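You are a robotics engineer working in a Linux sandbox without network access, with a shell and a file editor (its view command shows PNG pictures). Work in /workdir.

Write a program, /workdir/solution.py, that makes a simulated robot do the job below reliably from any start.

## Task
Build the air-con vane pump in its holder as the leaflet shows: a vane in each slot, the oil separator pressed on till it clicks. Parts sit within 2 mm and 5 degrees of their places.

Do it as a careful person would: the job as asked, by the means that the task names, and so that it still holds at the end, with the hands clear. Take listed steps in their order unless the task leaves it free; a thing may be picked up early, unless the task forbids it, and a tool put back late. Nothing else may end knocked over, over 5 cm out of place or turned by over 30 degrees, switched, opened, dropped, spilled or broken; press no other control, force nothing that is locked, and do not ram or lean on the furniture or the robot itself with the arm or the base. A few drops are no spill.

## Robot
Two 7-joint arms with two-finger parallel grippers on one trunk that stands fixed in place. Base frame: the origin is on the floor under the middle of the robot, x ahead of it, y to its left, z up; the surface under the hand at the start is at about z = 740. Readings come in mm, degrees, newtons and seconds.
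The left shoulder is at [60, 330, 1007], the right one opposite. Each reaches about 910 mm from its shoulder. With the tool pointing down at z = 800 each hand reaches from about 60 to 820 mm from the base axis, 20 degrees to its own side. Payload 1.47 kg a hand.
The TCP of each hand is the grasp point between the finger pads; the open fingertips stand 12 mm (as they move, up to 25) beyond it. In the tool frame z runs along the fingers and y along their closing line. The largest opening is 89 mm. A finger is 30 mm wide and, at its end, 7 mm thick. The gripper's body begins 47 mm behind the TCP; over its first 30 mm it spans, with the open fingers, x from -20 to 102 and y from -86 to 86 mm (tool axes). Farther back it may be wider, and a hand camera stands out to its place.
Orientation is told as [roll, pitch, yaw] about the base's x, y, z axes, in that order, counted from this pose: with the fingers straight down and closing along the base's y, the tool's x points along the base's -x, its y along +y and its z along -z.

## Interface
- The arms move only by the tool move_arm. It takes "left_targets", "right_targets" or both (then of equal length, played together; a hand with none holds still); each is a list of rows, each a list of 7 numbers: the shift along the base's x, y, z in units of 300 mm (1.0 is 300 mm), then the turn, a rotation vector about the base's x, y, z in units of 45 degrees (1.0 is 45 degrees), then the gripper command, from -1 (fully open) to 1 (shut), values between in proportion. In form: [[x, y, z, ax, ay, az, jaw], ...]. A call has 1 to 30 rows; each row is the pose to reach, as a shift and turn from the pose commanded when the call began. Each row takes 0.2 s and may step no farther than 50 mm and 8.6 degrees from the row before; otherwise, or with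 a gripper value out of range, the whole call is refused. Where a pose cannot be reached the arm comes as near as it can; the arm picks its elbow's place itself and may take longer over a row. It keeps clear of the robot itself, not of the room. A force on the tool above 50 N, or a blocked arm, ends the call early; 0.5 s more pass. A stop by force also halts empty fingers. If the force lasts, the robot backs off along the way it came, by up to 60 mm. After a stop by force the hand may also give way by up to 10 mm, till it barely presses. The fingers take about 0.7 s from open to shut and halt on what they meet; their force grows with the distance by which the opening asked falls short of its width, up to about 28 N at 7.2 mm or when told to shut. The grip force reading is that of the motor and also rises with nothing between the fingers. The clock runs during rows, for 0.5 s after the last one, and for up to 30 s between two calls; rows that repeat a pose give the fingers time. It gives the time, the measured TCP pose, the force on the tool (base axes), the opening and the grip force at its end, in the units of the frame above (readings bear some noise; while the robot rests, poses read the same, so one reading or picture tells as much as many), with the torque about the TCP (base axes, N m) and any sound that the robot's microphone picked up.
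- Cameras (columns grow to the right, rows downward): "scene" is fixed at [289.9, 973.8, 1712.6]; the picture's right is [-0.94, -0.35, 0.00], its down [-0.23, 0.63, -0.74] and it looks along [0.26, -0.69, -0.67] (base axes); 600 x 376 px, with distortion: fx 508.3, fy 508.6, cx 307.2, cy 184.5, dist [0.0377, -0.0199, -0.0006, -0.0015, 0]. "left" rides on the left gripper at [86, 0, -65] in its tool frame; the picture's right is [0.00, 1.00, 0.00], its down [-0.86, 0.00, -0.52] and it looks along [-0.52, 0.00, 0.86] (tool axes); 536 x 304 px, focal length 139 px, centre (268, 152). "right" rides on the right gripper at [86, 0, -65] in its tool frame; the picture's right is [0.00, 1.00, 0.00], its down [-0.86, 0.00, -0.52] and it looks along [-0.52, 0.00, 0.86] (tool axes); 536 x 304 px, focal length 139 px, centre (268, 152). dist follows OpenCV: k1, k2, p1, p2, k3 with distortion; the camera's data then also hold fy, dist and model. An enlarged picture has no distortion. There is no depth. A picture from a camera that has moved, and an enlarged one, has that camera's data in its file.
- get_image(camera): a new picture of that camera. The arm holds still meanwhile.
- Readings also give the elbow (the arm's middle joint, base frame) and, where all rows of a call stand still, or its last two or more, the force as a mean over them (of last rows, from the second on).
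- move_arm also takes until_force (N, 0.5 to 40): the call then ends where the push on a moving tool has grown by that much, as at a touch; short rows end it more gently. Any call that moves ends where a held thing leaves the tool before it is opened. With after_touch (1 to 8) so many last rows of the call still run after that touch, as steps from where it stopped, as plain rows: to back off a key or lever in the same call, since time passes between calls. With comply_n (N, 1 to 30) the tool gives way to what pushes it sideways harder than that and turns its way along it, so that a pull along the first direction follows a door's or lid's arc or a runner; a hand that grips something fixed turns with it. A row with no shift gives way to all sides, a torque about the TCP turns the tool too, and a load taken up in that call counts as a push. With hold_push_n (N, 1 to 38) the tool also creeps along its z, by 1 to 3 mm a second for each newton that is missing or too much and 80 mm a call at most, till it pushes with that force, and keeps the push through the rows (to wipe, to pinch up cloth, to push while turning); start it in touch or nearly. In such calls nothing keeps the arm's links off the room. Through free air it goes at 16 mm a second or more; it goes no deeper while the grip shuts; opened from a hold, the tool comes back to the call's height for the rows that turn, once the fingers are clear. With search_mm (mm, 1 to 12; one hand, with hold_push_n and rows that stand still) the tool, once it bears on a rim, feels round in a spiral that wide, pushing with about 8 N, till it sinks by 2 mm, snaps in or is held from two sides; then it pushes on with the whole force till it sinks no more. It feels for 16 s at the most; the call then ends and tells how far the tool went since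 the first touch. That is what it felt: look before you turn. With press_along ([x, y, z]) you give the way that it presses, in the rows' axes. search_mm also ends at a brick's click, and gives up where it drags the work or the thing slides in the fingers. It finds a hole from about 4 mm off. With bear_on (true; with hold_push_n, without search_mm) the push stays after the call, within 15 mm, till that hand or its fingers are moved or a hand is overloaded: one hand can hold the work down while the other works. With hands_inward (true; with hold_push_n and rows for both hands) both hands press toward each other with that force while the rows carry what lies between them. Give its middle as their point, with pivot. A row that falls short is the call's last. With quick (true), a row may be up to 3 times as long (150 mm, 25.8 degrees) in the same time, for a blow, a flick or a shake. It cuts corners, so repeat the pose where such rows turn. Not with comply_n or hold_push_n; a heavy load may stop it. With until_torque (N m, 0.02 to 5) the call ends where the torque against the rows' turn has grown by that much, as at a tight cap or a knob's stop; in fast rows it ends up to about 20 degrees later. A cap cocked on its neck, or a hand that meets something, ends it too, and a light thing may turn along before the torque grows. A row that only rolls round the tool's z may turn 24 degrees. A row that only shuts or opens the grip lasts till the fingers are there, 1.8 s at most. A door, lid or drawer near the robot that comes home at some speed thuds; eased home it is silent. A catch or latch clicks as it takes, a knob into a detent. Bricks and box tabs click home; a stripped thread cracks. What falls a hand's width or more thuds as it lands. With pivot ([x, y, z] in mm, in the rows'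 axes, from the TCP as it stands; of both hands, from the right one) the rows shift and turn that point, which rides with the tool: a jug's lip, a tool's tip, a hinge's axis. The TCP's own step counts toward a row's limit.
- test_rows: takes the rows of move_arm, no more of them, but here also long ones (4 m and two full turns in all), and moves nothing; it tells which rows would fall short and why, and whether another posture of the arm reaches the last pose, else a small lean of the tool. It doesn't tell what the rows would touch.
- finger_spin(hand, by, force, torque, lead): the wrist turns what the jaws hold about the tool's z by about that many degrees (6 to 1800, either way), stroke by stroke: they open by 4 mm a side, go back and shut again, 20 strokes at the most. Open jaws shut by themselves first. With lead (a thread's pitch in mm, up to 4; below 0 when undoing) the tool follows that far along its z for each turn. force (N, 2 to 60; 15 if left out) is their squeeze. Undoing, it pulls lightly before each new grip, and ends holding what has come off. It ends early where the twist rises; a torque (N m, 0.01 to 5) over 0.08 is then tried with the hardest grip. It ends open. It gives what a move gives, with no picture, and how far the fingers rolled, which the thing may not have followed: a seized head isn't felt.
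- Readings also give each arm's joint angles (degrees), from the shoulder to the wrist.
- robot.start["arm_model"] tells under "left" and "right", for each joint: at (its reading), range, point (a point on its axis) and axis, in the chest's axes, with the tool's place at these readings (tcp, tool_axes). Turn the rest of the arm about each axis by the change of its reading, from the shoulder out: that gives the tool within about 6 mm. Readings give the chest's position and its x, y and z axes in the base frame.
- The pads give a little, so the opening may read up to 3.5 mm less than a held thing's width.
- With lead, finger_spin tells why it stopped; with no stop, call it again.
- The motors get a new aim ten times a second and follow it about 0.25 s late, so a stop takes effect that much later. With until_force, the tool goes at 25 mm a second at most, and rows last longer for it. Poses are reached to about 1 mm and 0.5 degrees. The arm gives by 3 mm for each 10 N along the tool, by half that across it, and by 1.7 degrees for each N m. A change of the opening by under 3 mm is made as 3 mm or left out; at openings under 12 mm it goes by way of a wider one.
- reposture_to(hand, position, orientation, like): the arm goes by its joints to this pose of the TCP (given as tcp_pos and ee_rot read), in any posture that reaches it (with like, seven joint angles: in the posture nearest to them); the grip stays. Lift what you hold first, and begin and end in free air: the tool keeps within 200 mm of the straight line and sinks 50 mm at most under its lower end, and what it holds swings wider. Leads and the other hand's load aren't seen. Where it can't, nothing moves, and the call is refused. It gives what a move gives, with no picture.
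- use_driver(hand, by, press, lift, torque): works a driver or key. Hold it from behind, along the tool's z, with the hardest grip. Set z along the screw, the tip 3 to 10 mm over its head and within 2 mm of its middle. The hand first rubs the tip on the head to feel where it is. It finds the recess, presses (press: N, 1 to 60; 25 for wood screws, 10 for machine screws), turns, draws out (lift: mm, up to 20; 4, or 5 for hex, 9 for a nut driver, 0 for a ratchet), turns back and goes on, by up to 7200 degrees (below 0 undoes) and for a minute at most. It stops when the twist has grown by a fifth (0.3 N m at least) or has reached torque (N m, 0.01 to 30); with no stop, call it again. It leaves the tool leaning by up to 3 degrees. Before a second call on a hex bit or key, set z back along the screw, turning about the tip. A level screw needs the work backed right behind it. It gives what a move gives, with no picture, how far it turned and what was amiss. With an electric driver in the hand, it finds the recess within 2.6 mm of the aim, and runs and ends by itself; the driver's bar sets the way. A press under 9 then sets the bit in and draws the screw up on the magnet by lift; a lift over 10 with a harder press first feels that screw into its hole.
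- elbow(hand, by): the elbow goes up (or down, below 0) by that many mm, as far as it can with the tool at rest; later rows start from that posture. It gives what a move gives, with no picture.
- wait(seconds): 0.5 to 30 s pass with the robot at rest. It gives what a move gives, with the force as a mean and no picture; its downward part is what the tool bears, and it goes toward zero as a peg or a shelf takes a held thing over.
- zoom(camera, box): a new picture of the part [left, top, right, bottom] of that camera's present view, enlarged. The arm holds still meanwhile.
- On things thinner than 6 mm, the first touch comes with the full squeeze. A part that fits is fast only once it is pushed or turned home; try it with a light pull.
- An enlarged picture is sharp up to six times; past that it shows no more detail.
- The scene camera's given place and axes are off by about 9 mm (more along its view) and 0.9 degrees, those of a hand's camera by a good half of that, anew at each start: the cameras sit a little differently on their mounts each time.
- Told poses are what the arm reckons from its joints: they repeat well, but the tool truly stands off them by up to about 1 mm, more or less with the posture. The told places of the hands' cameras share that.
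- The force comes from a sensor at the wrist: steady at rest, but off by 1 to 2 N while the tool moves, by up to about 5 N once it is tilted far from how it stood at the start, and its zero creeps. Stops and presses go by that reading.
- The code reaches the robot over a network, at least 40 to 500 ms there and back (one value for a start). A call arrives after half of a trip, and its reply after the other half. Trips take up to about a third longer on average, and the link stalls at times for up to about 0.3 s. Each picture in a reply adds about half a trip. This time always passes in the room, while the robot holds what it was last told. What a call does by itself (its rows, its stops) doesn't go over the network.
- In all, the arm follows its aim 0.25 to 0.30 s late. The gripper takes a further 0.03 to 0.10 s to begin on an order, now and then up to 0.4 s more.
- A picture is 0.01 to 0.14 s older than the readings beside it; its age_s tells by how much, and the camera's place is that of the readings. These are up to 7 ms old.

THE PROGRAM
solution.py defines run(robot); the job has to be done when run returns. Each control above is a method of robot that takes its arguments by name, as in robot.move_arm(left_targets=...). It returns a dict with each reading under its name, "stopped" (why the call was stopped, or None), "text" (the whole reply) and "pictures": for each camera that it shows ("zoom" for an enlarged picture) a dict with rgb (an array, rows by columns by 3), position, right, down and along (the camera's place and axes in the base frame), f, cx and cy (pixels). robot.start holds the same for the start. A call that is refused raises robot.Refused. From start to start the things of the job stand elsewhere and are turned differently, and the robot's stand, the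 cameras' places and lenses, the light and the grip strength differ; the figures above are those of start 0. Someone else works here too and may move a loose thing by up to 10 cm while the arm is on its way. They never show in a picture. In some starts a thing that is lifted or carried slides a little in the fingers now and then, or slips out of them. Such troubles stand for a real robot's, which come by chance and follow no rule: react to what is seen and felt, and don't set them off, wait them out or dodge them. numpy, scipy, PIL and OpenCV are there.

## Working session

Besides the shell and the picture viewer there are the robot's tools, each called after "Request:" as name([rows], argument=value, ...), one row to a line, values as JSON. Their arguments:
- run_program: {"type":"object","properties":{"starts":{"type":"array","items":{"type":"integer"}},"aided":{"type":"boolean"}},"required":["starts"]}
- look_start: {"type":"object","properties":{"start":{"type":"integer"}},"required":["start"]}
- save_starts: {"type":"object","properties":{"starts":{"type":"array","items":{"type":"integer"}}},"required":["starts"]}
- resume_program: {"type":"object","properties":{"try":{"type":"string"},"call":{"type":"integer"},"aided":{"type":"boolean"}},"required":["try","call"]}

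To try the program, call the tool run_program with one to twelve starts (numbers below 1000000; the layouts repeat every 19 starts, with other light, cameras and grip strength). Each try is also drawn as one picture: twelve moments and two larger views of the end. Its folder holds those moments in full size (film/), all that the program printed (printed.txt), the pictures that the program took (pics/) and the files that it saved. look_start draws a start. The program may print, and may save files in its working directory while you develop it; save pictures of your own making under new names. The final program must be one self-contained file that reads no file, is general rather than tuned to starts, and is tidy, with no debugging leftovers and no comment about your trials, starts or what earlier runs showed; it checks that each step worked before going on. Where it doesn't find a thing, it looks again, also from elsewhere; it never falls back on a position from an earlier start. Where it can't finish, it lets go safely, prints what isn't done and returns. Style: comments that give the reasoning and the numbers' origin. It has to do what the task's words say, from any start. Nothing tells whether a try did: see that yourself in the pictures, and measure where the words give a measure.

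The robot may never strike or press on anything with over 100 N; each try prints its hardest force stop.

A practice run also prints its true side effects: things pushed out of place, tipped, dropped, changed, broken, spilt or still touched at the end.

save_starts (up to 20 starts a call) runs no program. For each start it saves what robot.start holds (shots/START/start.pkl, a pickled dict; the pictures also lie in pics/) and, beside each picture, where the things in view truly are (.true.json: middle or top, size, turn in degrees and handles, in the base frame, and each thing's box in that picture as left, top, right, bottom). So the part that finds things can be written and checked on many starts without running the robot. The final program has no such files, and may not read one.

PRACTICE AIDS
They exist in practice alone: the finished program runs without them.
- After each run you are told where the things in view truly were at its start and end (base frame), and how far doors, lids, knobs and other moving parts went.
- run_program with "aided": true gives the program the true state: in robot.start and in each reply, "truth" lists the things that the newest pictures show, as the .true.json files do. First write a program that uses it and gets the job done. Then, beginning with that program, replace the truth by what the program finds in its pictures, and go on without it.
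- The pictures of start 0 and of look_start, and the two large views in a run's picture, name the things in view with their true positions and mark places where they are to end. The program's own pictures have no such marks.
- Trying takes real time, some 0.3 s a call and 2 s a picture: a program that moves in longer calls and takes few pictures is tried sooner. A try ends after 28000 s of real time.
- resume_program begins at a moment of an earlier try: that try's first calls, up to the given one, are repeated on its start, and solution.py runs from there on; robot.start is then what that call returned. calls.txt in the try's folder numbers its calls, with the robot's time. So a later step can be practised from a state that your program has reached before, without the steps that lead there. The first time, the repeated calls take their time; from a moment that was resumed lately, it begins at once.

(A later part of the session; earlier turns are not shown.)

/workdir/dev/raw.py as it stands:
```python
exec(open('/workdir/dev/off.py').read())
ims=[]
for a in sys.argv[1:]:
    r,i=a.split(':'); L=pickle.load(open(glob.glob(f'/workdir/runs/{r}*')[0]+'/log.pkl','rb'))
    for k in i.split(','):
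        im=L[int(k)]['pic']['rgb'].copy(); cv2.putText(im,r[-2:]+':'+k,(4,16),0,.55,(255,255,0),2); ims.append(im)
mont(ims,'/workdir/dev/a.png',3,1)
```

```bash
cd /workdir && sed -n '/DROP rear/,+22p' runs/022_start96/log.txt | cut -c1-170; echo; sed -n '/DROP/,$p' runs/022_start97/log.txt | grep -E "patch|measure|TROUBLE" | head -32| cut -c1-170; echo; sed -n '/DROP/,$p' runs/022_start98/log.txt | grep -E "patch|measure|TROUBLE" | grep -vE "\(0\.[012]|False" | head -30| cut -c1-170
```

```text
[997s c641 v100] DROP rear plate 0.60 [ 39.05 -34.15  72.66]
[1000s c644 v100] TROUBLE the rear plate has slipped out of the fingers
[1013s c651 v101] measure rear plate [700.67  88.75 833.78] [-6.91 -4.5   4.4 ] 0.47
[1020s c656 v103] patch [799.05  -2.93 780.  ] 1 (0.26 [809.47  -4.98 767.63] 4.46 ['rear plate'])
[1033s c663 v105] patch [808.97  -7.33 780.  ] 1 (0.50 [810.27  -4.9  772.36] 10.05 ['rear plate'])
[1038s c666 v106] measure rear plate [809.3   -5.08 764.29] [  0.67  -5.65 121.09] 0.65
[1038s c666 v106] plan rear plate right [ 1.31  2.27 42.64] 32.00 0 32
[1044s c669 v107] measure rear plate [808.12  -5.37 766.25] [  0.     0.   120.88] 0.65
[1053s c677 v107] gripped rear plate 0.00 32 [0.7 0.2 0.2]
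[1054s c678 v107] TROUBLE the fingers didn't shut on the rear plate
[1063s c686 v109] patch [808.76  -7.04 780.  ] 1 (0.76 [808.26  -6.21 779.13] 3.99 ['rear plate'])
[1068s c689 v110] measure rear plate [808.64  -5.58 766.44] [ -0.     0.   120.73] 0.72
[1068s c689 v110] plan rear plate left [ 1.85  1.85 42.64] 32.00 0 32
[1079s c693 v111] measure rear plate [808.22  -4.96 765.73] [  4.62   2.   119.83] 0.72
[1089s c701 v111] gripped rear plate 0.00 32 [ 0.3 -0.3 -0.1]
[1090s c702 v111] TROUBLE the fingers didn't shut on the rear plate
[1103s c710 v113] patch [808.93  -7.05 780.  ] 1 (0.76 [808.53  -6.18 779.15] 4.45 ['rear plate'])
[1116s c715 v114] measure rear plate [808.37  -5.23 766.38] [ -0.     0.   121.14] 0.61
[1116s c715 v114] plan rear plate left [ 3.98  1.07 42.64] 32.00 0 32
[1121s c718 v115] measure rear plate [808.52  -5.13 766.37] [ -0.     0.   121.05] 0.66
[1130s c726 v115] gripped rear plate 0.00 32 [ 0.2 -0.6 -0.3]
[1132s c727 v115] TROUBLE the fingers didn't shut on the rear plate
[1145s c735 v117] patch [808.71  -7.13 780.  ] 1 (0.68 [808.46  -5.62 779.11] 0.00 ['rear plate'])

[200s c100 v29] TROUBLE the dowel pin 1 has slipped out of the fingers
[207s c105 v30] measure dowel pin 1 [581.88 205.66 751.97] [-0.44 -0.81  0.01] 0.28
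[213s c110 v32] patch [ 513.11 -135.53  780.  ] 1 (0.12 [ 517.4  -159.15  771.16] 90.00 ['dowel pin 1'])
[216s c112 v33] patch [ 486.41 -123.46  780.  ] 1 (0.42 [ 484.13 -140.31  771.  ] 90.00 ['dowel pin 1'])
[226s c116 v34] measure dowel pin 1 [ 449.7  -149.46  767.51] [68.63 70.23 70.11] 0.17
[226s c116 v34] TROUBLE the dowel pin 1 isn't where it was
[236s c121 v35] measure dowel pin 1 [581.89 205.66 751.96] [ 0.13 -0.96  0.01] 0.28
[247s c129 v37] patch [ 471.26 -132.95  780.  ] 1 (0.00 [ 475.67 -118.61  743.13] 90.00 ['dowel pin 1'])
[255s c135 v39] patch [621.06 156.58 780.  ] 1 (0.71 [625.57 142.07 778.98] 0.00 ['dowel pin 1'])
[264s c139 v40] measure dowel pin 1 [618.84 134.09 751.97] [-0.   -0.    0.13] 0.22
[264s c139 v40] TROUBLE the dowel pin 1 isn't where it was
[269s c143 v41] measure dowel pin 1 [581.79 205.86 751.91] [ 0.25 -0.8   0.01] 0.28
[275s c148 v43] patch [ 508.56 -129.29  780.  ] 1 (0.03 [ 510.43 -156.57  759.71] 90.00 ['dowel pin 1'])
[278s c150 v44] patch [ 484.55 -109.21  780.  ] 1 (0.17 [ 465.31 -126.98  771.04] 90.00 ['dowel pin 1'])
[281s c152 v45] patch [757.18 342.36 780.  ] 1 False
[292s c158 v47] patch [620.94 156.8  780.  ] 1 (0.69 [625.4  141.69 778.98] 0.00 ['dowel pin 1'])
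[301s c162 v48] measure dowel pin 1 [623.07 131.99 751.98] [ 0.   -0.    0.76] 0.42
[324s c165 v49] measure dowel pin 1 [630.46 129.54 751.96] [-0.    0.    0.74] 0.24
[324s c165 v49] TROUBLE the dowel pin 1 isn't where it was
[330s c169 v50] measure dowel pin 1 [581.59 205.77 751.87] [ 0.08 -0.77  0.01] 0.26
[336s c174 v52] patch [ 506.87 -127.48  780.  ] 1 (0.02 [ 508.54 -152.99  760.4 ] 77.65 ['dowel pin 1'])
[339s c176 v53] patch [ 485.82 -110.58  780.  ] 1 False
[341s c178 v54] patch [ 463.75 -120.72  780.  ] 1 (0.12 [ 437.49 -168.53  742.83] 90.00 ['dowel pin 1'])
[344s c180 v55] patch [758.57 342.28 780.  ] 1 False
[355s c186 v57] patch [620.72 157.38 780.  ] 1 (0.71 [625.39 142.5  778.98] 0.00 ['dowel pin 1'])
[367s c190 v58] measure dowel pin 1 [617.05 133.11 751.98] [0.   0.   0.16] 0.22
[367s c190 v58] TROUBLE the dowel pin 1 isn't where it was
[372s c194 v59] measure dowel pin 1 [581.6  205.53 751.78] [-0.38  0.38  0.01] 0.25
[380s c199 v61] patch [ 508.27 -129.14  780.  ] 1 (0.14 [ 517.47 -163.19  755.04] 90.00 ['dowel pin 1'])
[382s c201 v62] patch [ 482.33 -117.91  780.  ] 1 (0.00 [ 481.8  -158.99  742.59] 90.00 ['dowel pin 1'])
[385s c203 v63] patch [ 461.14 -120.16  780.  ] 1 (0.11 [ 438.33 -168.    742.83] 90.00 ['dowel pin 1'])
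[388s c205 v64] patch [ 484.59 -109.09  780.  ] 1 (0.14 [ 464.75 -127.77  769.9 ] 90.00 ['dowel pin 1'])

[209s c102 v31] TROUBLE the dowel pin 1 has slipped out of the fingers
[216s c107 v32] measure dowel pin 1 [631.92 155.25 751.68] [0.22 0.03 0.16] 0.22
[347s c167 v53] patch [ 603.92 -248.1   780.  ] 1 (0.31 [ 605.99 -258.55  757.61] 144.28 ['oil separator'])
[359s c169 v54] patch [ 520.6 -195.4  780. ] 1 (0.38 [ 529.22 -174.18  766.78] 90.00 ['dowel pin 1'])
[366s c172 v55] measure dowel pin 1 [ 512.16 -174.46  766.32] [61.56 80.14 80.13] 0.40
[373s c175 v56] measure dowel pin 1 [ 505.46 -172.73  766.72] [60.3  81.76 81.83] 0.29
[373s c175 v56] TROUBLE the dowel pin 1 isn't where it was
[384s c181 v57] measure dowel pin 1 [631.82 155.18 751.7 ] [0.04 0.06 0.16] 0.22
[503s c235 v75] patch [ 603.56 -247.83  780.  ] 1 (0.32 [ 605.84 -258.5   757.91] 142.67 ['oil separator'])
[515s c237 v76] patch [ 520.6  -195.36  780.  ] 1 (0.53 [ 533.67 -174.63  769.38] 90.00 ['dowel pin 1'])
[520s c240 v77] measure dowel pin 1 [ 518.5  -177.46  769.44] [53.56 89.48 89.49] 0.29
[520s c240 v77] TROUBLE the dowel pin 1 isn't where it was
[530s c245 v78] measure dowel pin 1 [631.73 155.2  751.72] [0.16 0.12 0.16] 0.21
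[674s c309 v100] patch [ 520.41 -194.74  780.  ] 1 (0.51 [ 506.23 -159.31  742.52] 81.40 ['dowel pin 1'])
[681s c312 v101] measure dowel pin 1 [ 484.76 -143.51  738.91] [75.47 39.73 45.8 ] 0.68
[681s c312 v101] TROUBLE no hand can take the dowel pin 1 as it lies
[699s c316 v102] measure dowel pin 1 [ 486.11 -143.21  741.61] [81.98 44.15 44.46] 0.62
[699s c316 v102] TROUBLE no hand can take the dowel pin 1 as it lies
[717s c320 v103] measure dowel pin 1 [ 481.38 -144.25  741.8 ] [82.21 43.5  43.8 ] 0.42
[717s c320 v103] TROUBLE no hand can take the dowel pin 1 as it lies
[733s c324 v104] measure dowel pin 1 [ 483.68 -144.93  741.92] [82.06 43.93 44.23] 0.50
[733s c324 v104] TROUBLE no hand can take the dowel pin 1 as it lies
[750s c328 v105] measure dowel pin 1 [ 485.24 -144.08  741.58] [82.56 42.56 42.85] 0.46
[750s c328 v105] TROUBLE no hand can take the dowel pin 1 as it lies
[767s c332 v106] measure dowel pin 1 [ 484.75 -141.9   741.25] [83.37 40.23 40.54] 0.57
[767s c332 v106] TROUBLE no hand can take the dowel pin 1 as it lies
[786s c336 v107] measure dowel pin 1 [ 481.58 -143.83  742.53] [82.54 42.6  42.9 ] 0.56
[786s c336 v107] TROUBLE no hand can take the dowel pin 1 as it lies
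[805s c340 v108] measure dowel pin 1 [ 483.75 -144.75  743.54] [82.16 43.63 43.9 ] 0.37
[805s c340 v108] TROUBLE no hand can take the dowel pin 1 as it lies
```

```bash
cd /workdir && sed -n '/DROP rear/,$p' runs/022_start106/log.txt | grep -E "patch|measure|TROUBLE|plan" | grep -vE "\(0\.[0123]|False" | head -30| cut -c1-170;  sed -n '/v55\]/,/v58\]/p' runs/022_start106/log.txt | cut -c1-170; sed -n '/DROP dowel/,+32p' runs/022_start88/log.txt | grep -vE "\(0\.[012]|False" | cut -c1-170
```

```text
[1635s c936 v194] TROUBLE the rear plate has slipped out of the fingers
[1649s c944 v195] measure rear plate [650.35  37.87 833.35] [-7.62 -2.21  2.91] 0.45
[1679s c956 v199] patch [650.43 -32.31 780.  ] 1 (0.49 [657.51 -49.54 819.68] 26.16 ['rear plate'])
[1731s c980 v207] patch [636.43 -39.88 780.  ] 1 (0.40 [650.17 -47.82 799.86] 15.45 ['rear plate'])
[1774s c997 v213] patch [651.94 -38.98 780.  ] 1 (0.61 [658.78 -47.83 806.94] 46.90 ['rear plate'])
[1793s c1001 v214] measure rear plate [651.7  -35.86 792.59] [ 11.04 -58.35 167.86] 0.48
[1793s c1001 v214] TROUBLE the rear plate isn't where it was
[1827s c1017 v220] patch [650.84 -32.27 780.  ] 1 (0.50 [657.67 -49.61 819.85] 27.40 ['rear plate'])
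[1920s c1057 v235] patch [652.26 -38.84 780.  ] 1 (0.56 [658.95 -48.29 807.46] 46.07 ['rear plate'])
[1934s c1060 v236] measure rear plate [656.4  -30.2  796.78] [  -7.2    67.53 -166.34] 0.45
[1934s c1060 v236] TROUBLE the rear plate isn't where it was
[1958s c1073 v241] patch [650.67 -32.25 780.  ] 1 (0.50 [658.94 -50.14 824.23] 17.48 ['rear plate'])
[2051s c1113 v256] patch [652.24 -39.01 780.  ] 1 (0.59 [659.03 -48.06 807.16] 46.19 ['rear plate'])
[2064s c1116 v257] measure rear plate [649.9  -32.98 797.94] [ 48.33  17.53 -20.61] 0.43
[2064s c1116 v257] TROUBLE the rear plate isn't where it was
[2092s c1131 v263] patch [650.68 -32.56 780.  ] 1 (0.47 [658.32 -52.19 824.34] 26.26 ['rear plate'])
[2184s c1169 v277] patch [652.34 -38.68 780.  ] 1 (0.57 [659.02 -48.46 807.84] 46.06 ['rear plate'])
[2197s c1172 v278] measure rear plate [647.2  -32.19 800.7 ] [ 12.83 -73.53 159.2 ] 0.46
[2197s c1172 v278] TROUBLE the rear plate isn't where it was
[2224s c1187 v284] patch [650.86 -32.57 780.  ] 1 (0.47 [658.53 -49.66 822.98] 18.74 ['rear plate'])
[2317s c1225 v298] patch [652.05 -38.66 780.  ] 1 (0.59 [659.04 -48.37 807.62] 46.29 ['rear plate'])
[2335s c1229 v299] measure rear plate [652.1  -31.08 791.54] [46.31 12.12 -8.12] 0.55
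[2335s c1229 v299] plan rear plate right [-7.79 -4.5  38.45] 0.00 0 32
[2347s c1233 v300] measure rear plate [652.43 -30.92 789.59] [54.61  9.36 -4.08] 0.80
[2347s c1233 v300] TROUBLE the rear plate has moved
[2355s c1238 v301] measure rear plate [651.8  -30.23 789.71] [55.74  8.82 -3.3 ] 0.88
[2355s c1238 v301] TROUBLE no hand can take the rear plate as it lies
[2362s c1242 v302] measure rear plate [651.56 -30.94 789.39] [55.55  9.82 -4.03] 0.85
[2362s c1242 v302] TROUBLE no hand can take the rear plate as it lies
[2374s c1247 v303] measure rear plate [651.61 -32.16 789.73] [54.92  9.25 -2.95] 0.88
[487s c297 v55] measure rotor [790.02 263.89 751.7 ] [0.   0.   1.37] 0.72
[487s c297 v55] plan rotor left [  0.56  -0.   107.96] 16.00 0 14
[493s c300 v56] measure rotor [789.96 263.57 751.71] [-0.   0.   1.3] 0.79
[504s c308 v56] gripped rotor 0.00 14 [ 1.1 -1.   0.8]
[505s c309 v56] TROUBLE the fingers didn't shut on the rotor
[512s c316 v58] ends 0.98 0.10
[216s c100 v30] DROP dowel pin 1 0.36 [11.46 56.3  62.33]
[218s c101 v30]    # move_arm heard: thud
[220s c103 v30] TROUBLE the dowel pin 1 has slipped out of the fingers
[228s c108 v31] measure dowel pin 1 [644.2   33.2  789.06] [-0.   -0.   -0.19] 0.45
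[231s c111 v32] measure dowel pin 1 [646.59  33.06 789.08] [0.   0.   0.01] 0.50
[231s c111 v32] plan dowel pin 1 left [ 0.    0.   61.87] 0.00 0 6
[236s c114 v33] measure dowel pin 1 [642.77  33.25 788.97] [ 0.   -0.    0.02] 0.35
[236s c114 v33] TROUBLE the dowel pin 1 isn't where it was
[247s c119 v34] measure dowel pin 1 [642.93  45.52 789.01] [-0.   0.  -0.2] 0.40
[251s c122 v35] measure dowel pin 1 [645.35  47.68 789.21] [-0.   -0.   -0.06] 0.34
[251s c122 v35] TROUBLE the dowel pin 1 isn't where it was
[262s c127 v36] measure dowel pin 1 [632.36  42.37 788.85] [-0.   -0.   -0.23] 0.30
[267s c130 v37] measure dowel pin 1 [581.76 155.22 751.92] [ 0.03 -0.07 -0.09] 0.22
[273s c135 v39] patch [605.39  99.39 780.  ] 1 (0.87 [608.86  97.49 779.  ] 0.00 ['dowel pin 1'])
[278s c138 v40] measure dowel pin 1 [608.56  97.3  752.  ] [0.   0.   0.13] 0.88
[278s c138 v40] plan dowel pin 1 left [ 2.33  8.69 61.87] 0.00 0 6
[288s c141 v41] measure dowel pin 1 [609.05  97.62 752.03] [ 0.   -0.    0.11] 0.90
[300s c149 v41] gripped dowel pin 1 5.90 6 [0.2 0.2 0.1]
[301s c150 v41] lifted 5.90 [ 0.2  0.2 -0.2] [-0.04  0.04  0.01]
[306s c154 v42] in hand [-0.5  -0.21 -0.04  0.22  0.09  0.  ] 0.69 5.90 [0.3 0.  0.3]
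[306s c154 v42] ends [0.88 0.99]
[312s c158 v43] pump [0.13 0.18 0.04 0.   0.   0.16] 0.87
[317s c162 v43] down [0.64 0.5  5.92 0.15 0.14 0.2 ] [ 0.9  0.  -1. ] [-0.04  0.05  0.03] short 5.92
[325s c168 v44] pump [-0.31  0.1   0.03  0.    0.    0.2 ] 0.91
[332s c173 v44] touch [ 0.19  0.26  6.18 -0.12 -0.07  0.  ]
[334s c174 v44] press 5 [-0.01 -0.74  5.68 -0.19  0.05 -0.  ] [0.  0.1 5.1] None
[336s c175 v44] press 9 [ 0.39 -0.24  5.58 -0.08 -0.29  0.  ] [0.8 0.2 8.7] None
[338s c176 v44] press 13 [-0.01 -0.34  4.38  0.04 -0.22 -0.  ] [ 0.8 -0.3 12.1] None
[340s c177 v44] press 17 [ 0.59 -0.34  3.08  0.24  0.14  0.  ] [ 1.   0.4 17. ] None
[342s c178 v44] press 21 [ 0.29  0.76 -0.22  0.17 -0.15 -0.  ] [ 0.4  0.6 20.6] None
[344s c179 v44] press 25 [ 1.09  0.56 -0.52 -0.17  0.15 -0.  ] [ 0.7  0.5 25.1] None
[346s c180 v44] pressed [ 6.18  5.68  5.58  4.38  3.08 -0.22 -0.52] True
[354s c186 v45] pump [0.5  0.11 0.02 0.   0.   0.18] 0.90
```

```bash
cd /workdir && python3 dev/raw.py 022_start96:105,107,109 022_start97:33,39,40 022_start98:54,76,101 022_start106:56,58,300 022_start88:31,32,33
```

```text
(no output)
```

View /workdir/dev/a.png

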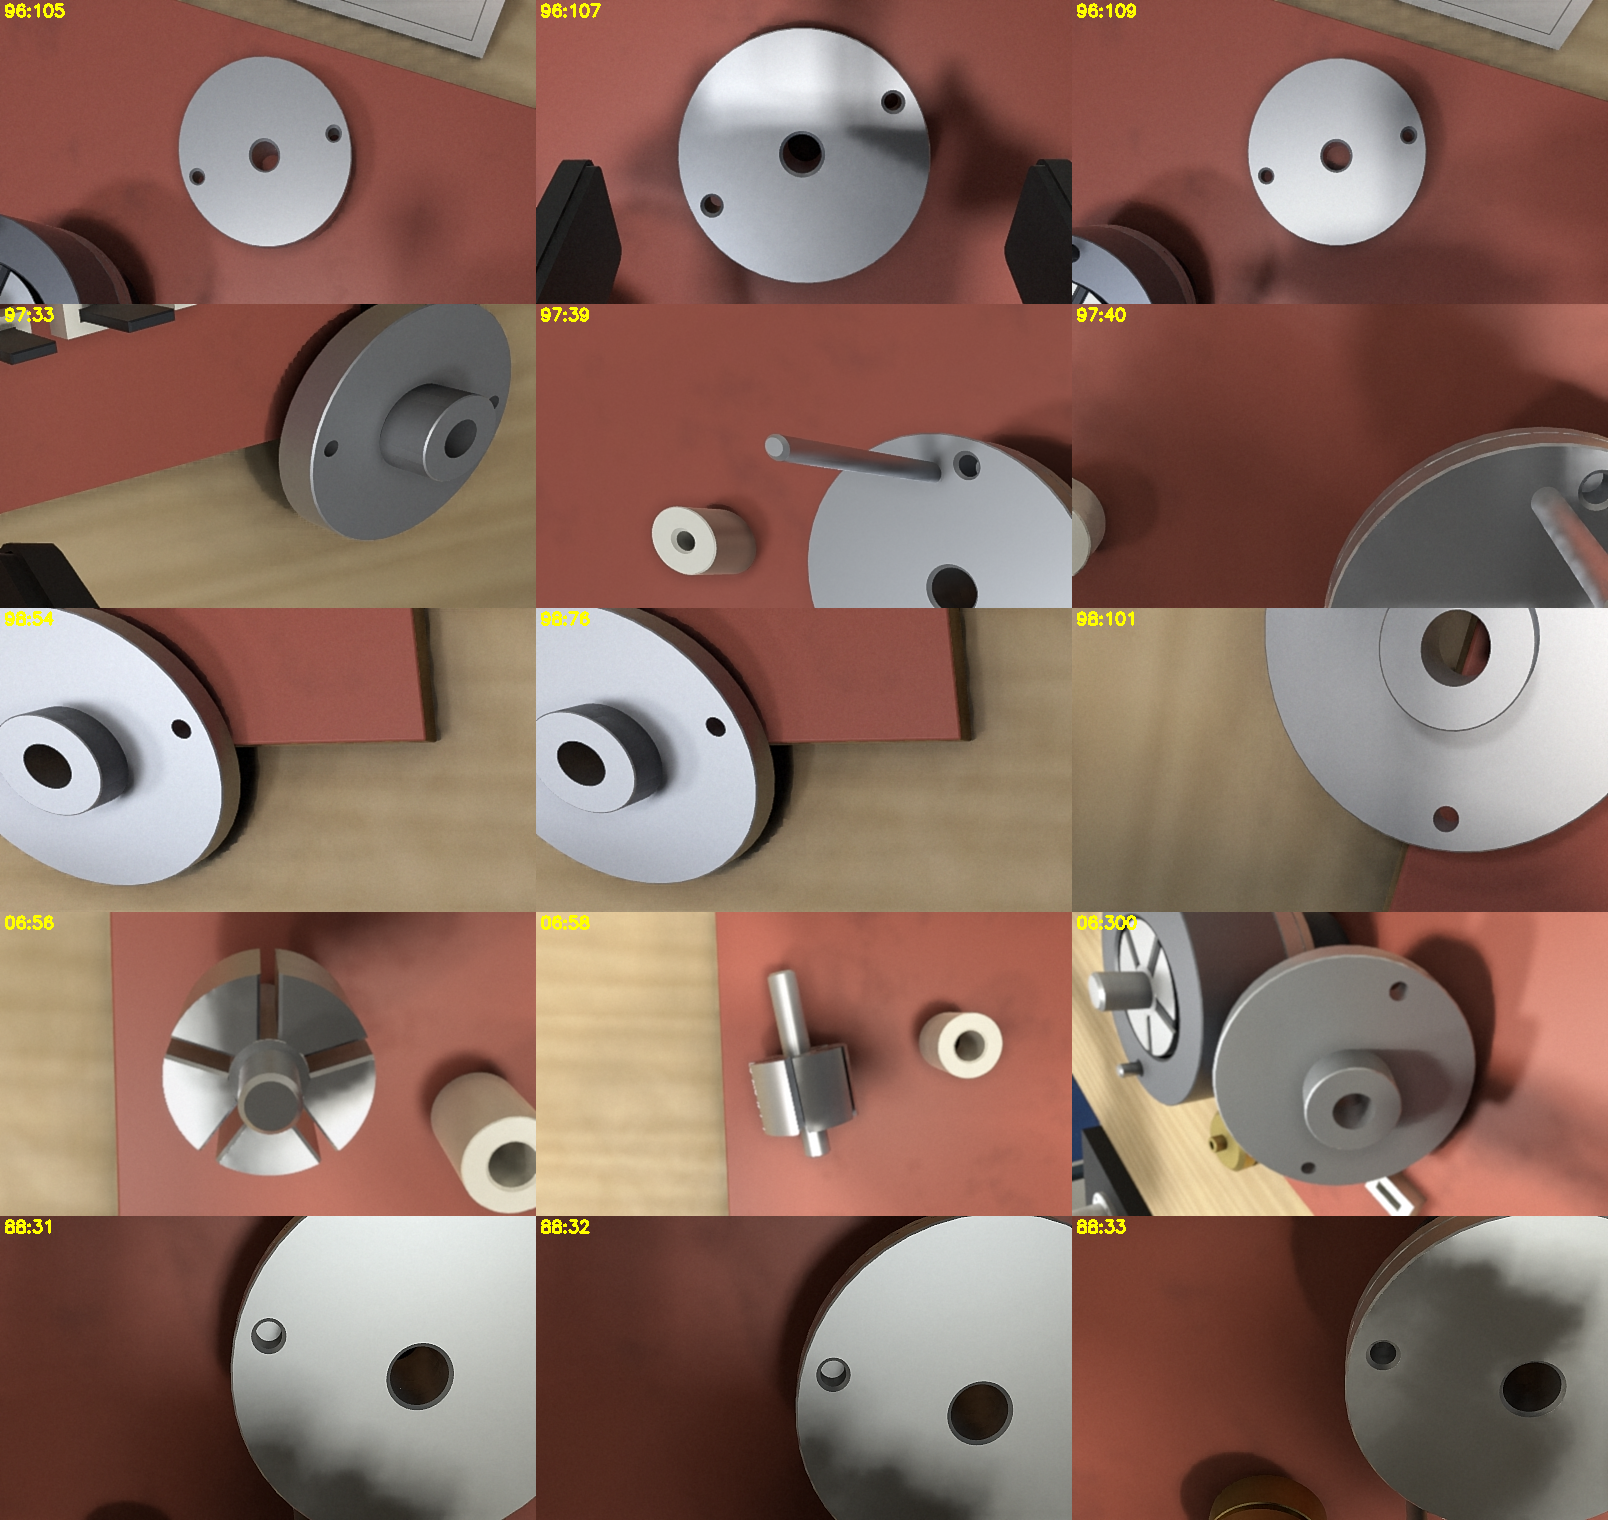

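```bash
cd /workdir; wc -l src/*.py; cat dev/build.sh; cat src/a_geometry.py
```

```text
   363 src/a_geometry.py
   265 src/b_vision.py
   266 src/c_arm.py
   151 src/d_find.py
   302 src/e_plan.py
   347 src/f_bench.py
   526 src/g_job.py
  2220 total
#!/bin/sh
# dev/build.sh [extra files...]: concatenates the sources into solution.py
cd /workdir && cat src/*.py "$@" > solution.py && python3 -m py_compile solution.py
"""Builds the air-con vane pump in its holder, in the order of the leaflet:
two dowel pins, cylinder, rotor, five vanes, rear plate, oil separator.

Every part goes through the same cycle: find it, measure its pose by fitting the edges of its
model to enlarged pictures of a hand camera, choose a hand and a grasp that suit both its present
and its final place, measure it again in the fingers, feel it home, and look whether it sits.

Lengths are in mm, angles in degrees, forces in N. A pose is a 4 x 4 matrix. The sizes of the
parts, the board and the gripper were measured in rectified pictures of the hand cameras.
"""
import itertools
import re

import cv2
import numpy as np
from scipy import ndimage
from scipy.spatial.transform import Rotation

UP = np.array([0.0, 0.0, 1.0])


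class Trouble(Exception):
    """A step didn't work; the caller may try it another way."""


class Lost(Trouble):
    """The part isn't where it was thought to be."""


# ------------------------------------------------------------------------------------------------
# Poses
# ------------------------------------------------------------------------------------------------

def rot(vector):
    """Rotation matrix of a rotation vector."""
    return cv2.Rodrigues(np.radians(np.asarray(vector, float)))[0]


def rot_vector(matrix):
    return np.degrees(Rotation.from_matrix(matrix[:3, :3]).as_rotvec())


def pose(place=(0, 0, 0), axes=None):
    result = np.eye(4)
    result[:3, 3] = place
    if axes is not None:
        result[:3, :3] = axes
    return result


def spun(angle):
    """Pose that is only turned about z."""
    return pose(axes=rot([0, 0, angle]))


def inverse(frame):
    return pose(-frame[:3, :3].T @ frame[:3, 3], frame[:3, :3].T)


def apply(frame, points):
    return np.asarray(points, float) @ frame[:3, :3].T + frame[:3, 3]


def shifted(frame, shift):
    return pose(frame[:3, 3] + shift, frame[:3, :3])


def raised(frame, height):
    return shifted(frame, height * UP)


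def nudged(frame, change, about=(0, 0, 0)):
    """The frame shifted by change[:3] and turned by change[3:] about one of its own points."""
    pivot, axes = apply(frame, about), rot(change[3:6]) @ frame[:3, :3]
    return pose(pivot + change[:3] - axes @ about, axes)


def difference(goal, start):
    """The shift and the rotation vector that lead from one pose to another."""
    return np.r_[goal[:3, 3] - start[:3, 3], rot_vector(goal @ inverse(start))]


def length(vector):
    return float(np.linalg.norm(vector))


def unit(vectors):
    vectors = np.asarray(vectors, float)
    return vectors / np.maximum(np.linalg.norm(vectors, axis=-1, keepdims=True), 1e-9)


def heading(angle):
    return np.array([np.cos(np.radians(angle)), np.sin(np.radians(angle)), 0.0])


def bearing(vector):
    return float(np.degrees(np.arctan2(vector[1], vector[0])))


def angle_between(first, second):
    return float(np.degrees(np.arccos(np.clip(unit(first) @ unit(second), -1, 1))))


def swing(first, second):
    """Rotation vector of the shortest turn from one direction to another."""
    return unit(np.cross(first, second)) * angle_between(first, second)


def wrapped(angle, period=360.0):
    return (angle + period / 2) % period - period / 2


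# ------------------------------------------------------------------------------------------------
# Models: solids (for what hides or touches what) and edges (for fitting to pictures)
# ------------------------------------------------------------------------------------------------

class Round:
    """Upright round or oval cylinder."""

    def __init__(self, radius, bottom, top, at=(0, 0), radius_y=None):
        self.radius, self.bottom, self.top, self.at = radius, bottom, top, np.array(at, float)
        self.radius_y = radius_y or radius

    def distance(self, points):
        x, y = points[..., 0] - self.at[0], points[..., 1] - self.at[1]
        across = np.hypot(x, y * (self.radius / self.radius_y)) - self.radius
        along = np.maximum(self.bottom - points[..., 2], points[..., 2] - self.top)
        return np.where((across > 0) & (along > 0), np.hypot(across, along), np.maximum(across, along))

    def edges(self, step):
        return np.vstack([circle(self.radius, z, self.at, self.radius_y, step) for z in (self.bottom, self.top)])


class Box:
    def __init__(self, x, y, z, frame=None):
        self.low, self.high = np.sort(np.array([x, y, z], float), axis=1).T
        self.frame = np.eye(4) if frame is None else frame

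    def distance(self, points):
        local = apply(inverse(self.frame), points)
        out = np.maximum(self.low - local, local - self.high)
        return np.linalg.norm(np.maximum(out, 0), axis=-1) + np.minimum(out.max(axis=-1), 0)

    def corners(self):
        return apply(self.frame, list(itertools.product(*zip(self.low, self.high))))

    def edges(self, step):
        corners = self.corners()
        return np.vstack([segment(corners[i], corners[i | bit], step)
                          for i in range(8) for bit in (1, 2, 4) if not i & bit])


def circle(radius, z, at=(0, 0), radius_y=None, step=1.6):
    """Samples of a level edge: rows of a point and the edge's direction there."""
    radius_y = radius_y or radius
    t = np.linspace(0, 2 * np.pi, max(20, int(2 * np.pi * radius / step)), endpoint=False)
    points = np.c_[at[0] + radius * np.cos(t), at[1] + radius_y * np.sin(t), np.full(len(t), z)]
    return np.c_[points, unit(np.c_[-radius * np.sin(t), radius_y * np.cos(t), 0 * t])]


def segment(start, end, step=1.2):
    start, end = np.array(start, float), np.array(end, float)
    count = max(3, int(length(end - start) / step))
    points = start + np.outer((np.arange(count) + 0.5) / count, end - start)
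    return np.c_[points, np.tile(unit(end - start), (count, 1))]


def moved_edges(frame, edges):
    return np.c_[apply(frame, edges[:, :3]), edges[:, 3:] @ frame[:3, :3].T]


class Shape:
    """A rigid thing. `marks` are the edges that tell its turn about z, which repeats every
    `period` degrees; the outline of each of the `walls` depends on where it is seen from."""

    def __init__(self, solids, hollows=(), edges=(), marks=(), walls=(), period=None):
        self.solids, self.hollows, self.walls, self.period = solids, hollows, walls, period
        self.plain = np.vstack([np.empty((0, 6)), *edges])
        self.marks = np.vstack([np.empty((0, 6)), *marks])
        self.points = np.vstack([self.plain, self.marks])[:, :3]
        self.hull = np.vstack([solid.edges(200)[:, :3] if isinstance(solid, Round) else solid.corners() for solid in solids])
        self.middle = (self.points.min(axis=0) + self.points.max(axis=0)) / 2
        self.size = float(np.linalg.norm(self.points - self.middle, axis=1).max())

    def distance(self, points):
        result = np.min([solid.distance(points) for solid in self.solids], axis=0)
        for hollow in self.hollows:
            result = np.maximum(result, -hollow.distance(points))
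        return result

    def edges(self, eye, kind="all"):
        if kind == "marks":
            return self.marks
        rows = [self.plain, self.marks] if kind == "all" else [self.plain]
        for wall in self.walls:
            to_eye = eye[:2] - wall.at
            if length(to_eye) > 2 * wall.radius:
                aside = np.degrees(np.arccos(wall.radius / length(to_eye)))
                for sign in (-1, 1):
                    foot = np.r_[wall.at, 0] + wall.radius * heading(bearing(to_eye) + sign * aside)
                    rows.append(segment(foot + (wall.bottom + 1) * UP, foot + (wall.top - 1) * UP))
        return np.vstack(rows)


# The pump's frame lies in the middle of the front head's top face. Its x runs through the two
# pin holes, away from the robot. Each part's own frame lies in the middle of its underside.
BOARD_Z, TABLE_Z = -46.0, -58.0
BOARD_X, BOARD_Y = (-120.0, 180.0), (-275.0, 275.0)
PIN_HOLES = [(38.0, 0.0), (-38.0, 0.0)]
PIN_CUPS = [(-15.0, 115.0), (-70.0, 115.0)]
VANE_BLOCKS = [(-50.0, -100.0 - 38.0 * k) for k in range(5)]
SPARE_STAND = (105.0, 150.0)
SLOT_ANGLES = [72.0 * k for k in range(5)]


def countersunk(radius, z, at=(0, 0), chamfer=0.9):
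    return np.vstack([circle(radius + chamfer, z, at), circle(radius, z - chamfer, at)])


def rotor_marks():
    """Each of the five slots is 4.5 wide, 5.7 at its chamfered mouth."""
    rows = []
    for angle, side in itertools.product(SLOT_ANGLES, (-1, 1)):
        slot = [segment([9.5, side * 2.85, 76], [24.5, side * 2.85, 76]),
                segment([9.5, side * 2.25, 75.4], [24.5, side * 2.25, 75.4]),
                segment([9.5, side * 2.25, 40], [24.5, side * 2.25, 40]),
                segment([24.9, side * 2.25, 41], [24.9, side * 2.25, 75], 3)]
        rows.append(moved_edges(spun(angle), np.vstack(slot)))
    return rows


HEAD = Shape(
    [Round(46, -16, 0), Round(35, BOARD_Z, -16)],
    [Round(7.2, -50, 5)] + [Round(3.2, -9, 5, at) for at in PIN_HOLES],
    edges=[circle(46, -0.4), countersunk(7.2, 0)],
    marks=[countersunk(3.2, 0, at) for at in PIN_HOLES], period=180)
PIN = Shape(
    [Round(3, 0, 54)],
    edges=[circle(2.3, 54), circle(3, 53.2), circle(3, 0.8), circle(2.3, 0)], walls=[Round(3, 0, 54)])
CYLINDER = Shape(
    [Round(46, 0, 36)],
    [Round(25.6, -5, 41, radius_y=30.3)] + [Round(3.2, -5, 41, at) for at in PIN_HOLES],
    edges=[circle(45.7, 35.9), circle(46, 0.4, step=3)],
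    marks=[circle(26.0, 36, radius_y=30.7)] + [countersunk(3.2, 36, at, 0.7) for at in PIN_HOLES],
    walls=[Round(46, 0, 36)], period=180)
ROTOR = Shape(
    [Round(7, 0, 94), Round(25, 40, 76)],
    [Box((9.4, 30), (-2.3, 2.3), (35, 80), spun(angle)) for angle in SLOT_ANGLES],
    edges=[circle(25, 76, step=1.2), circle(25, 40, step=2), circle(5.8, 94), circle(7, 92.8), circle(7, 1.2),
           circle(5.8, 0)],
    marks=rotor_marks(), walls=[Round(7, 0, 40), Round(25, 40, 76), Round(7, 76, 94)], period=72)
VANE_BOX = Box((-7.5, 7.5), (-2, 2), (0, 35.5))
VANE = Shape([VANE_BOX], edges=[Box((-7.35, 7.35), (-1.9, 1.9), (0.2, 35.3)).edges(0.9)])
PLATE = Shape(
    [Round(46, 0, 12), Round(16, 12, 26)],
    [Round(7.2, -5, 31)] + [Round(3.2, -5, 31, at) for at in PIN_HOLES],
    edges=[circle(45.8, 11.8), circle(46, 0.4, step=3), circle(15.8, 25.9), circle(16, 12), circle(7.1, 26)],
    marks=[circle(3.0, 12, at) for at in PIN_HOLES], walls=[Round(46, 0, 12), Round(16, 12, 26)], period=180)
SEPARATOR = Shape(
    [Round(20, 0, 25), Round(17, 25, 28), Round(5, 28, 36)],
    [Round(16.2, -5, 14), Round(3, 30, 41)],
    edges=[circle(20, 0.3), circle(16.5, 0), circle(20, 25), circle(17, 28), circle(4.9, 35.9), circle(3, 36)],
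    walls=[Round(20, 0, 25), Round(5, 28, 36)])
CUP = Shape([Round(11.5, 0, 16)], [Round(3.5, 0, 21)], edges=[circle(11.5, 16, step=1)])
BLOCK_BOX = Box((-13.1, 13.1), (-7.1, 7.1), (0, 10))
BLOCK = Shape([BLOCK_BOX], [Box((-8, 8), (-2.5, 2.5), (0, 15))], edges=[BLOCK_BOX.edges(1.2)])
ROW_BOXES = [Box((-13.1, 13.1), (-7.1, 7.1), (0, 10), pose([*spot, BOARD_Z]) @ spun(90)) for spot in VANE_BLOCKS]
ROW = Shape(ROW_BOXES, edges=[box.edges(2) for box in ROW_BOXES])
STAND = Shape([Round(15.5, 0, 40)], [Round(7.4, 0, 45)], edges=[circle(15.5, 40), circle(15.5, 0)])
BOARD_BOX = Box(BOARD_X, BOARD_Y, (TABLE_Z, BOARD_Z))
BOARD = Shape([BOARD_BOX], edges=[BOARD_BOX.edges(6)])
# The leaflet leans back from just behind the board.
LEAFLET_BOX = Box((0, 60), (-225, 225), (0, 340), pose([192, 0, TABLE_Z], rot([0, 37, 0])))
LEAFLET = Shape([LEAFLET_BOX], edges=[LEAFLET_BOX.edges(15)])
# A partition stands along the table's right edge and goes on past the robot's shoulder.
PARTITION_BOX = Box((-1000, 500), (-600, -570), (TABLE_Z, 700))
PARTITION = Shape([PARTITION_BOX], edges=[PARTITION_BOX.edges(300)])
# The part of the table where loose things can lie.
TABLE_BOX = Box((-385, 420), (-500, 560), (TABLE_Z - 60, TABLE_Z))
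TABLE = Shape([TABLE_BOX], edges=[TABLE_BOX.edges(200)])


class Thing:
    def __init__(self, name, shape, frame=None):
        self.name, self.shape, self.pose = name, shape, frame

    def middle(self):
        return apply(self.pose, self.shape.middle)

    def points(self):
        return apply(self.pose, self.shape.points)

    def distance(self, points):
        return self.shape.distance(apply(inverse(self.pose), points))


def turned_like(shape, frame, model):
    """Of the poses that the shape can't tell from this one, the nearest to the model."""
    period = 180 if shape is VANE else shape.period or 0.01
    return frame @ spun(period * round(bearing(frame[:3, :3].T @ model[:3, 0]) / period))


def end_for_end(shape, frame):
    """A pin or vane is the same at both ends."""
    return frame @ pose(2 * shape.middle[2] * UP, rot([0, 180, 0]))


def first_hits(things, starts, direction):
    """Where rays from these points meet the first thing. Each step is as long as the free room."""
    points = np.array(starts, float)
    for _ in range(70):
        room = np.min([thing.distance(points) for thing in things], axis=0)
        points += direction * np.where(room > 0.01, np.maximum(room, 1.5), room)[..., None]
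    return points


def move_all(things, frame):
    """Moves the things as one body, till the first one has this pose."""
    move = frame @ inverse(things[0].pose)
    for thing in things:
        thing.pose = move @ thing.pose


# The gripper, in the tool frame.
WIDEST = 88.8


def fingertip(gap):
    """How far the fingertips stand beyond the TCP. They ride on links of 55 mm, which point
    straight ahead at an opening of 18 mm (found by touching the table)."""
    return 25.2 - 55 + np.sqrt(55 ** 2 - ((gap - 18) / 2) ** 2)


def gripper_boxes(gap):
    tip, boxes = fingertip(gap), []
    for side in (-1, 1):
        for half_width, outer, back, front in ((15, 7, 40, 0), (8, 14, 40, 7), (15, 22, 56, 38),
                                               (9, 32, 70, 50), (9, 44, 100, 57)):
            boxes.append(Box((-half_width, half_width), (side * gap / 2, side * (gap / 2 + outer)),
                             (tip - back, tip - front)))
    body = Box((-34, 34), (-55, 55), (-160, -46))
    back_box = Box((-64, -34), (-25, 25), (-128, -78))
    wrist = Box((-48, 48), (-48, 48), (-290, -160))
    camera = Box((34, 115), (-22, 22), (-125, -54))
    return boxes + [body, back_box, wrist, camera]


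def gripper(tool, gap):
    boxes = gripper_boxes(gap)
    outline = [np.c_[box.corners(), np.zeros((8, 3))] for box in boxes]
    outline += [boxes[0].edges(5), boxes[5].edges(5)]
    return Thing("gripper", Shape(boxes, edges=outline), tool)


def clearance(mover, things, enough=30.0):
    """Least distance between one thing and some others; from `enough` on it isn't told exactly."""
    least, own = enough, mover.points()
    low, high = own.min(axis=0) - enough, own.max(axis=0) + enough
    for thing in things:
        hull = apply(thing.pose, thing.shape.hull)
        if (hull.min(axis=0) < high).all() and (hull.max(axis=0) > low).all():
            least = min(least, thing.distance(own).min(), mover.distance(thing.points()[::2]).min())
    return least
```

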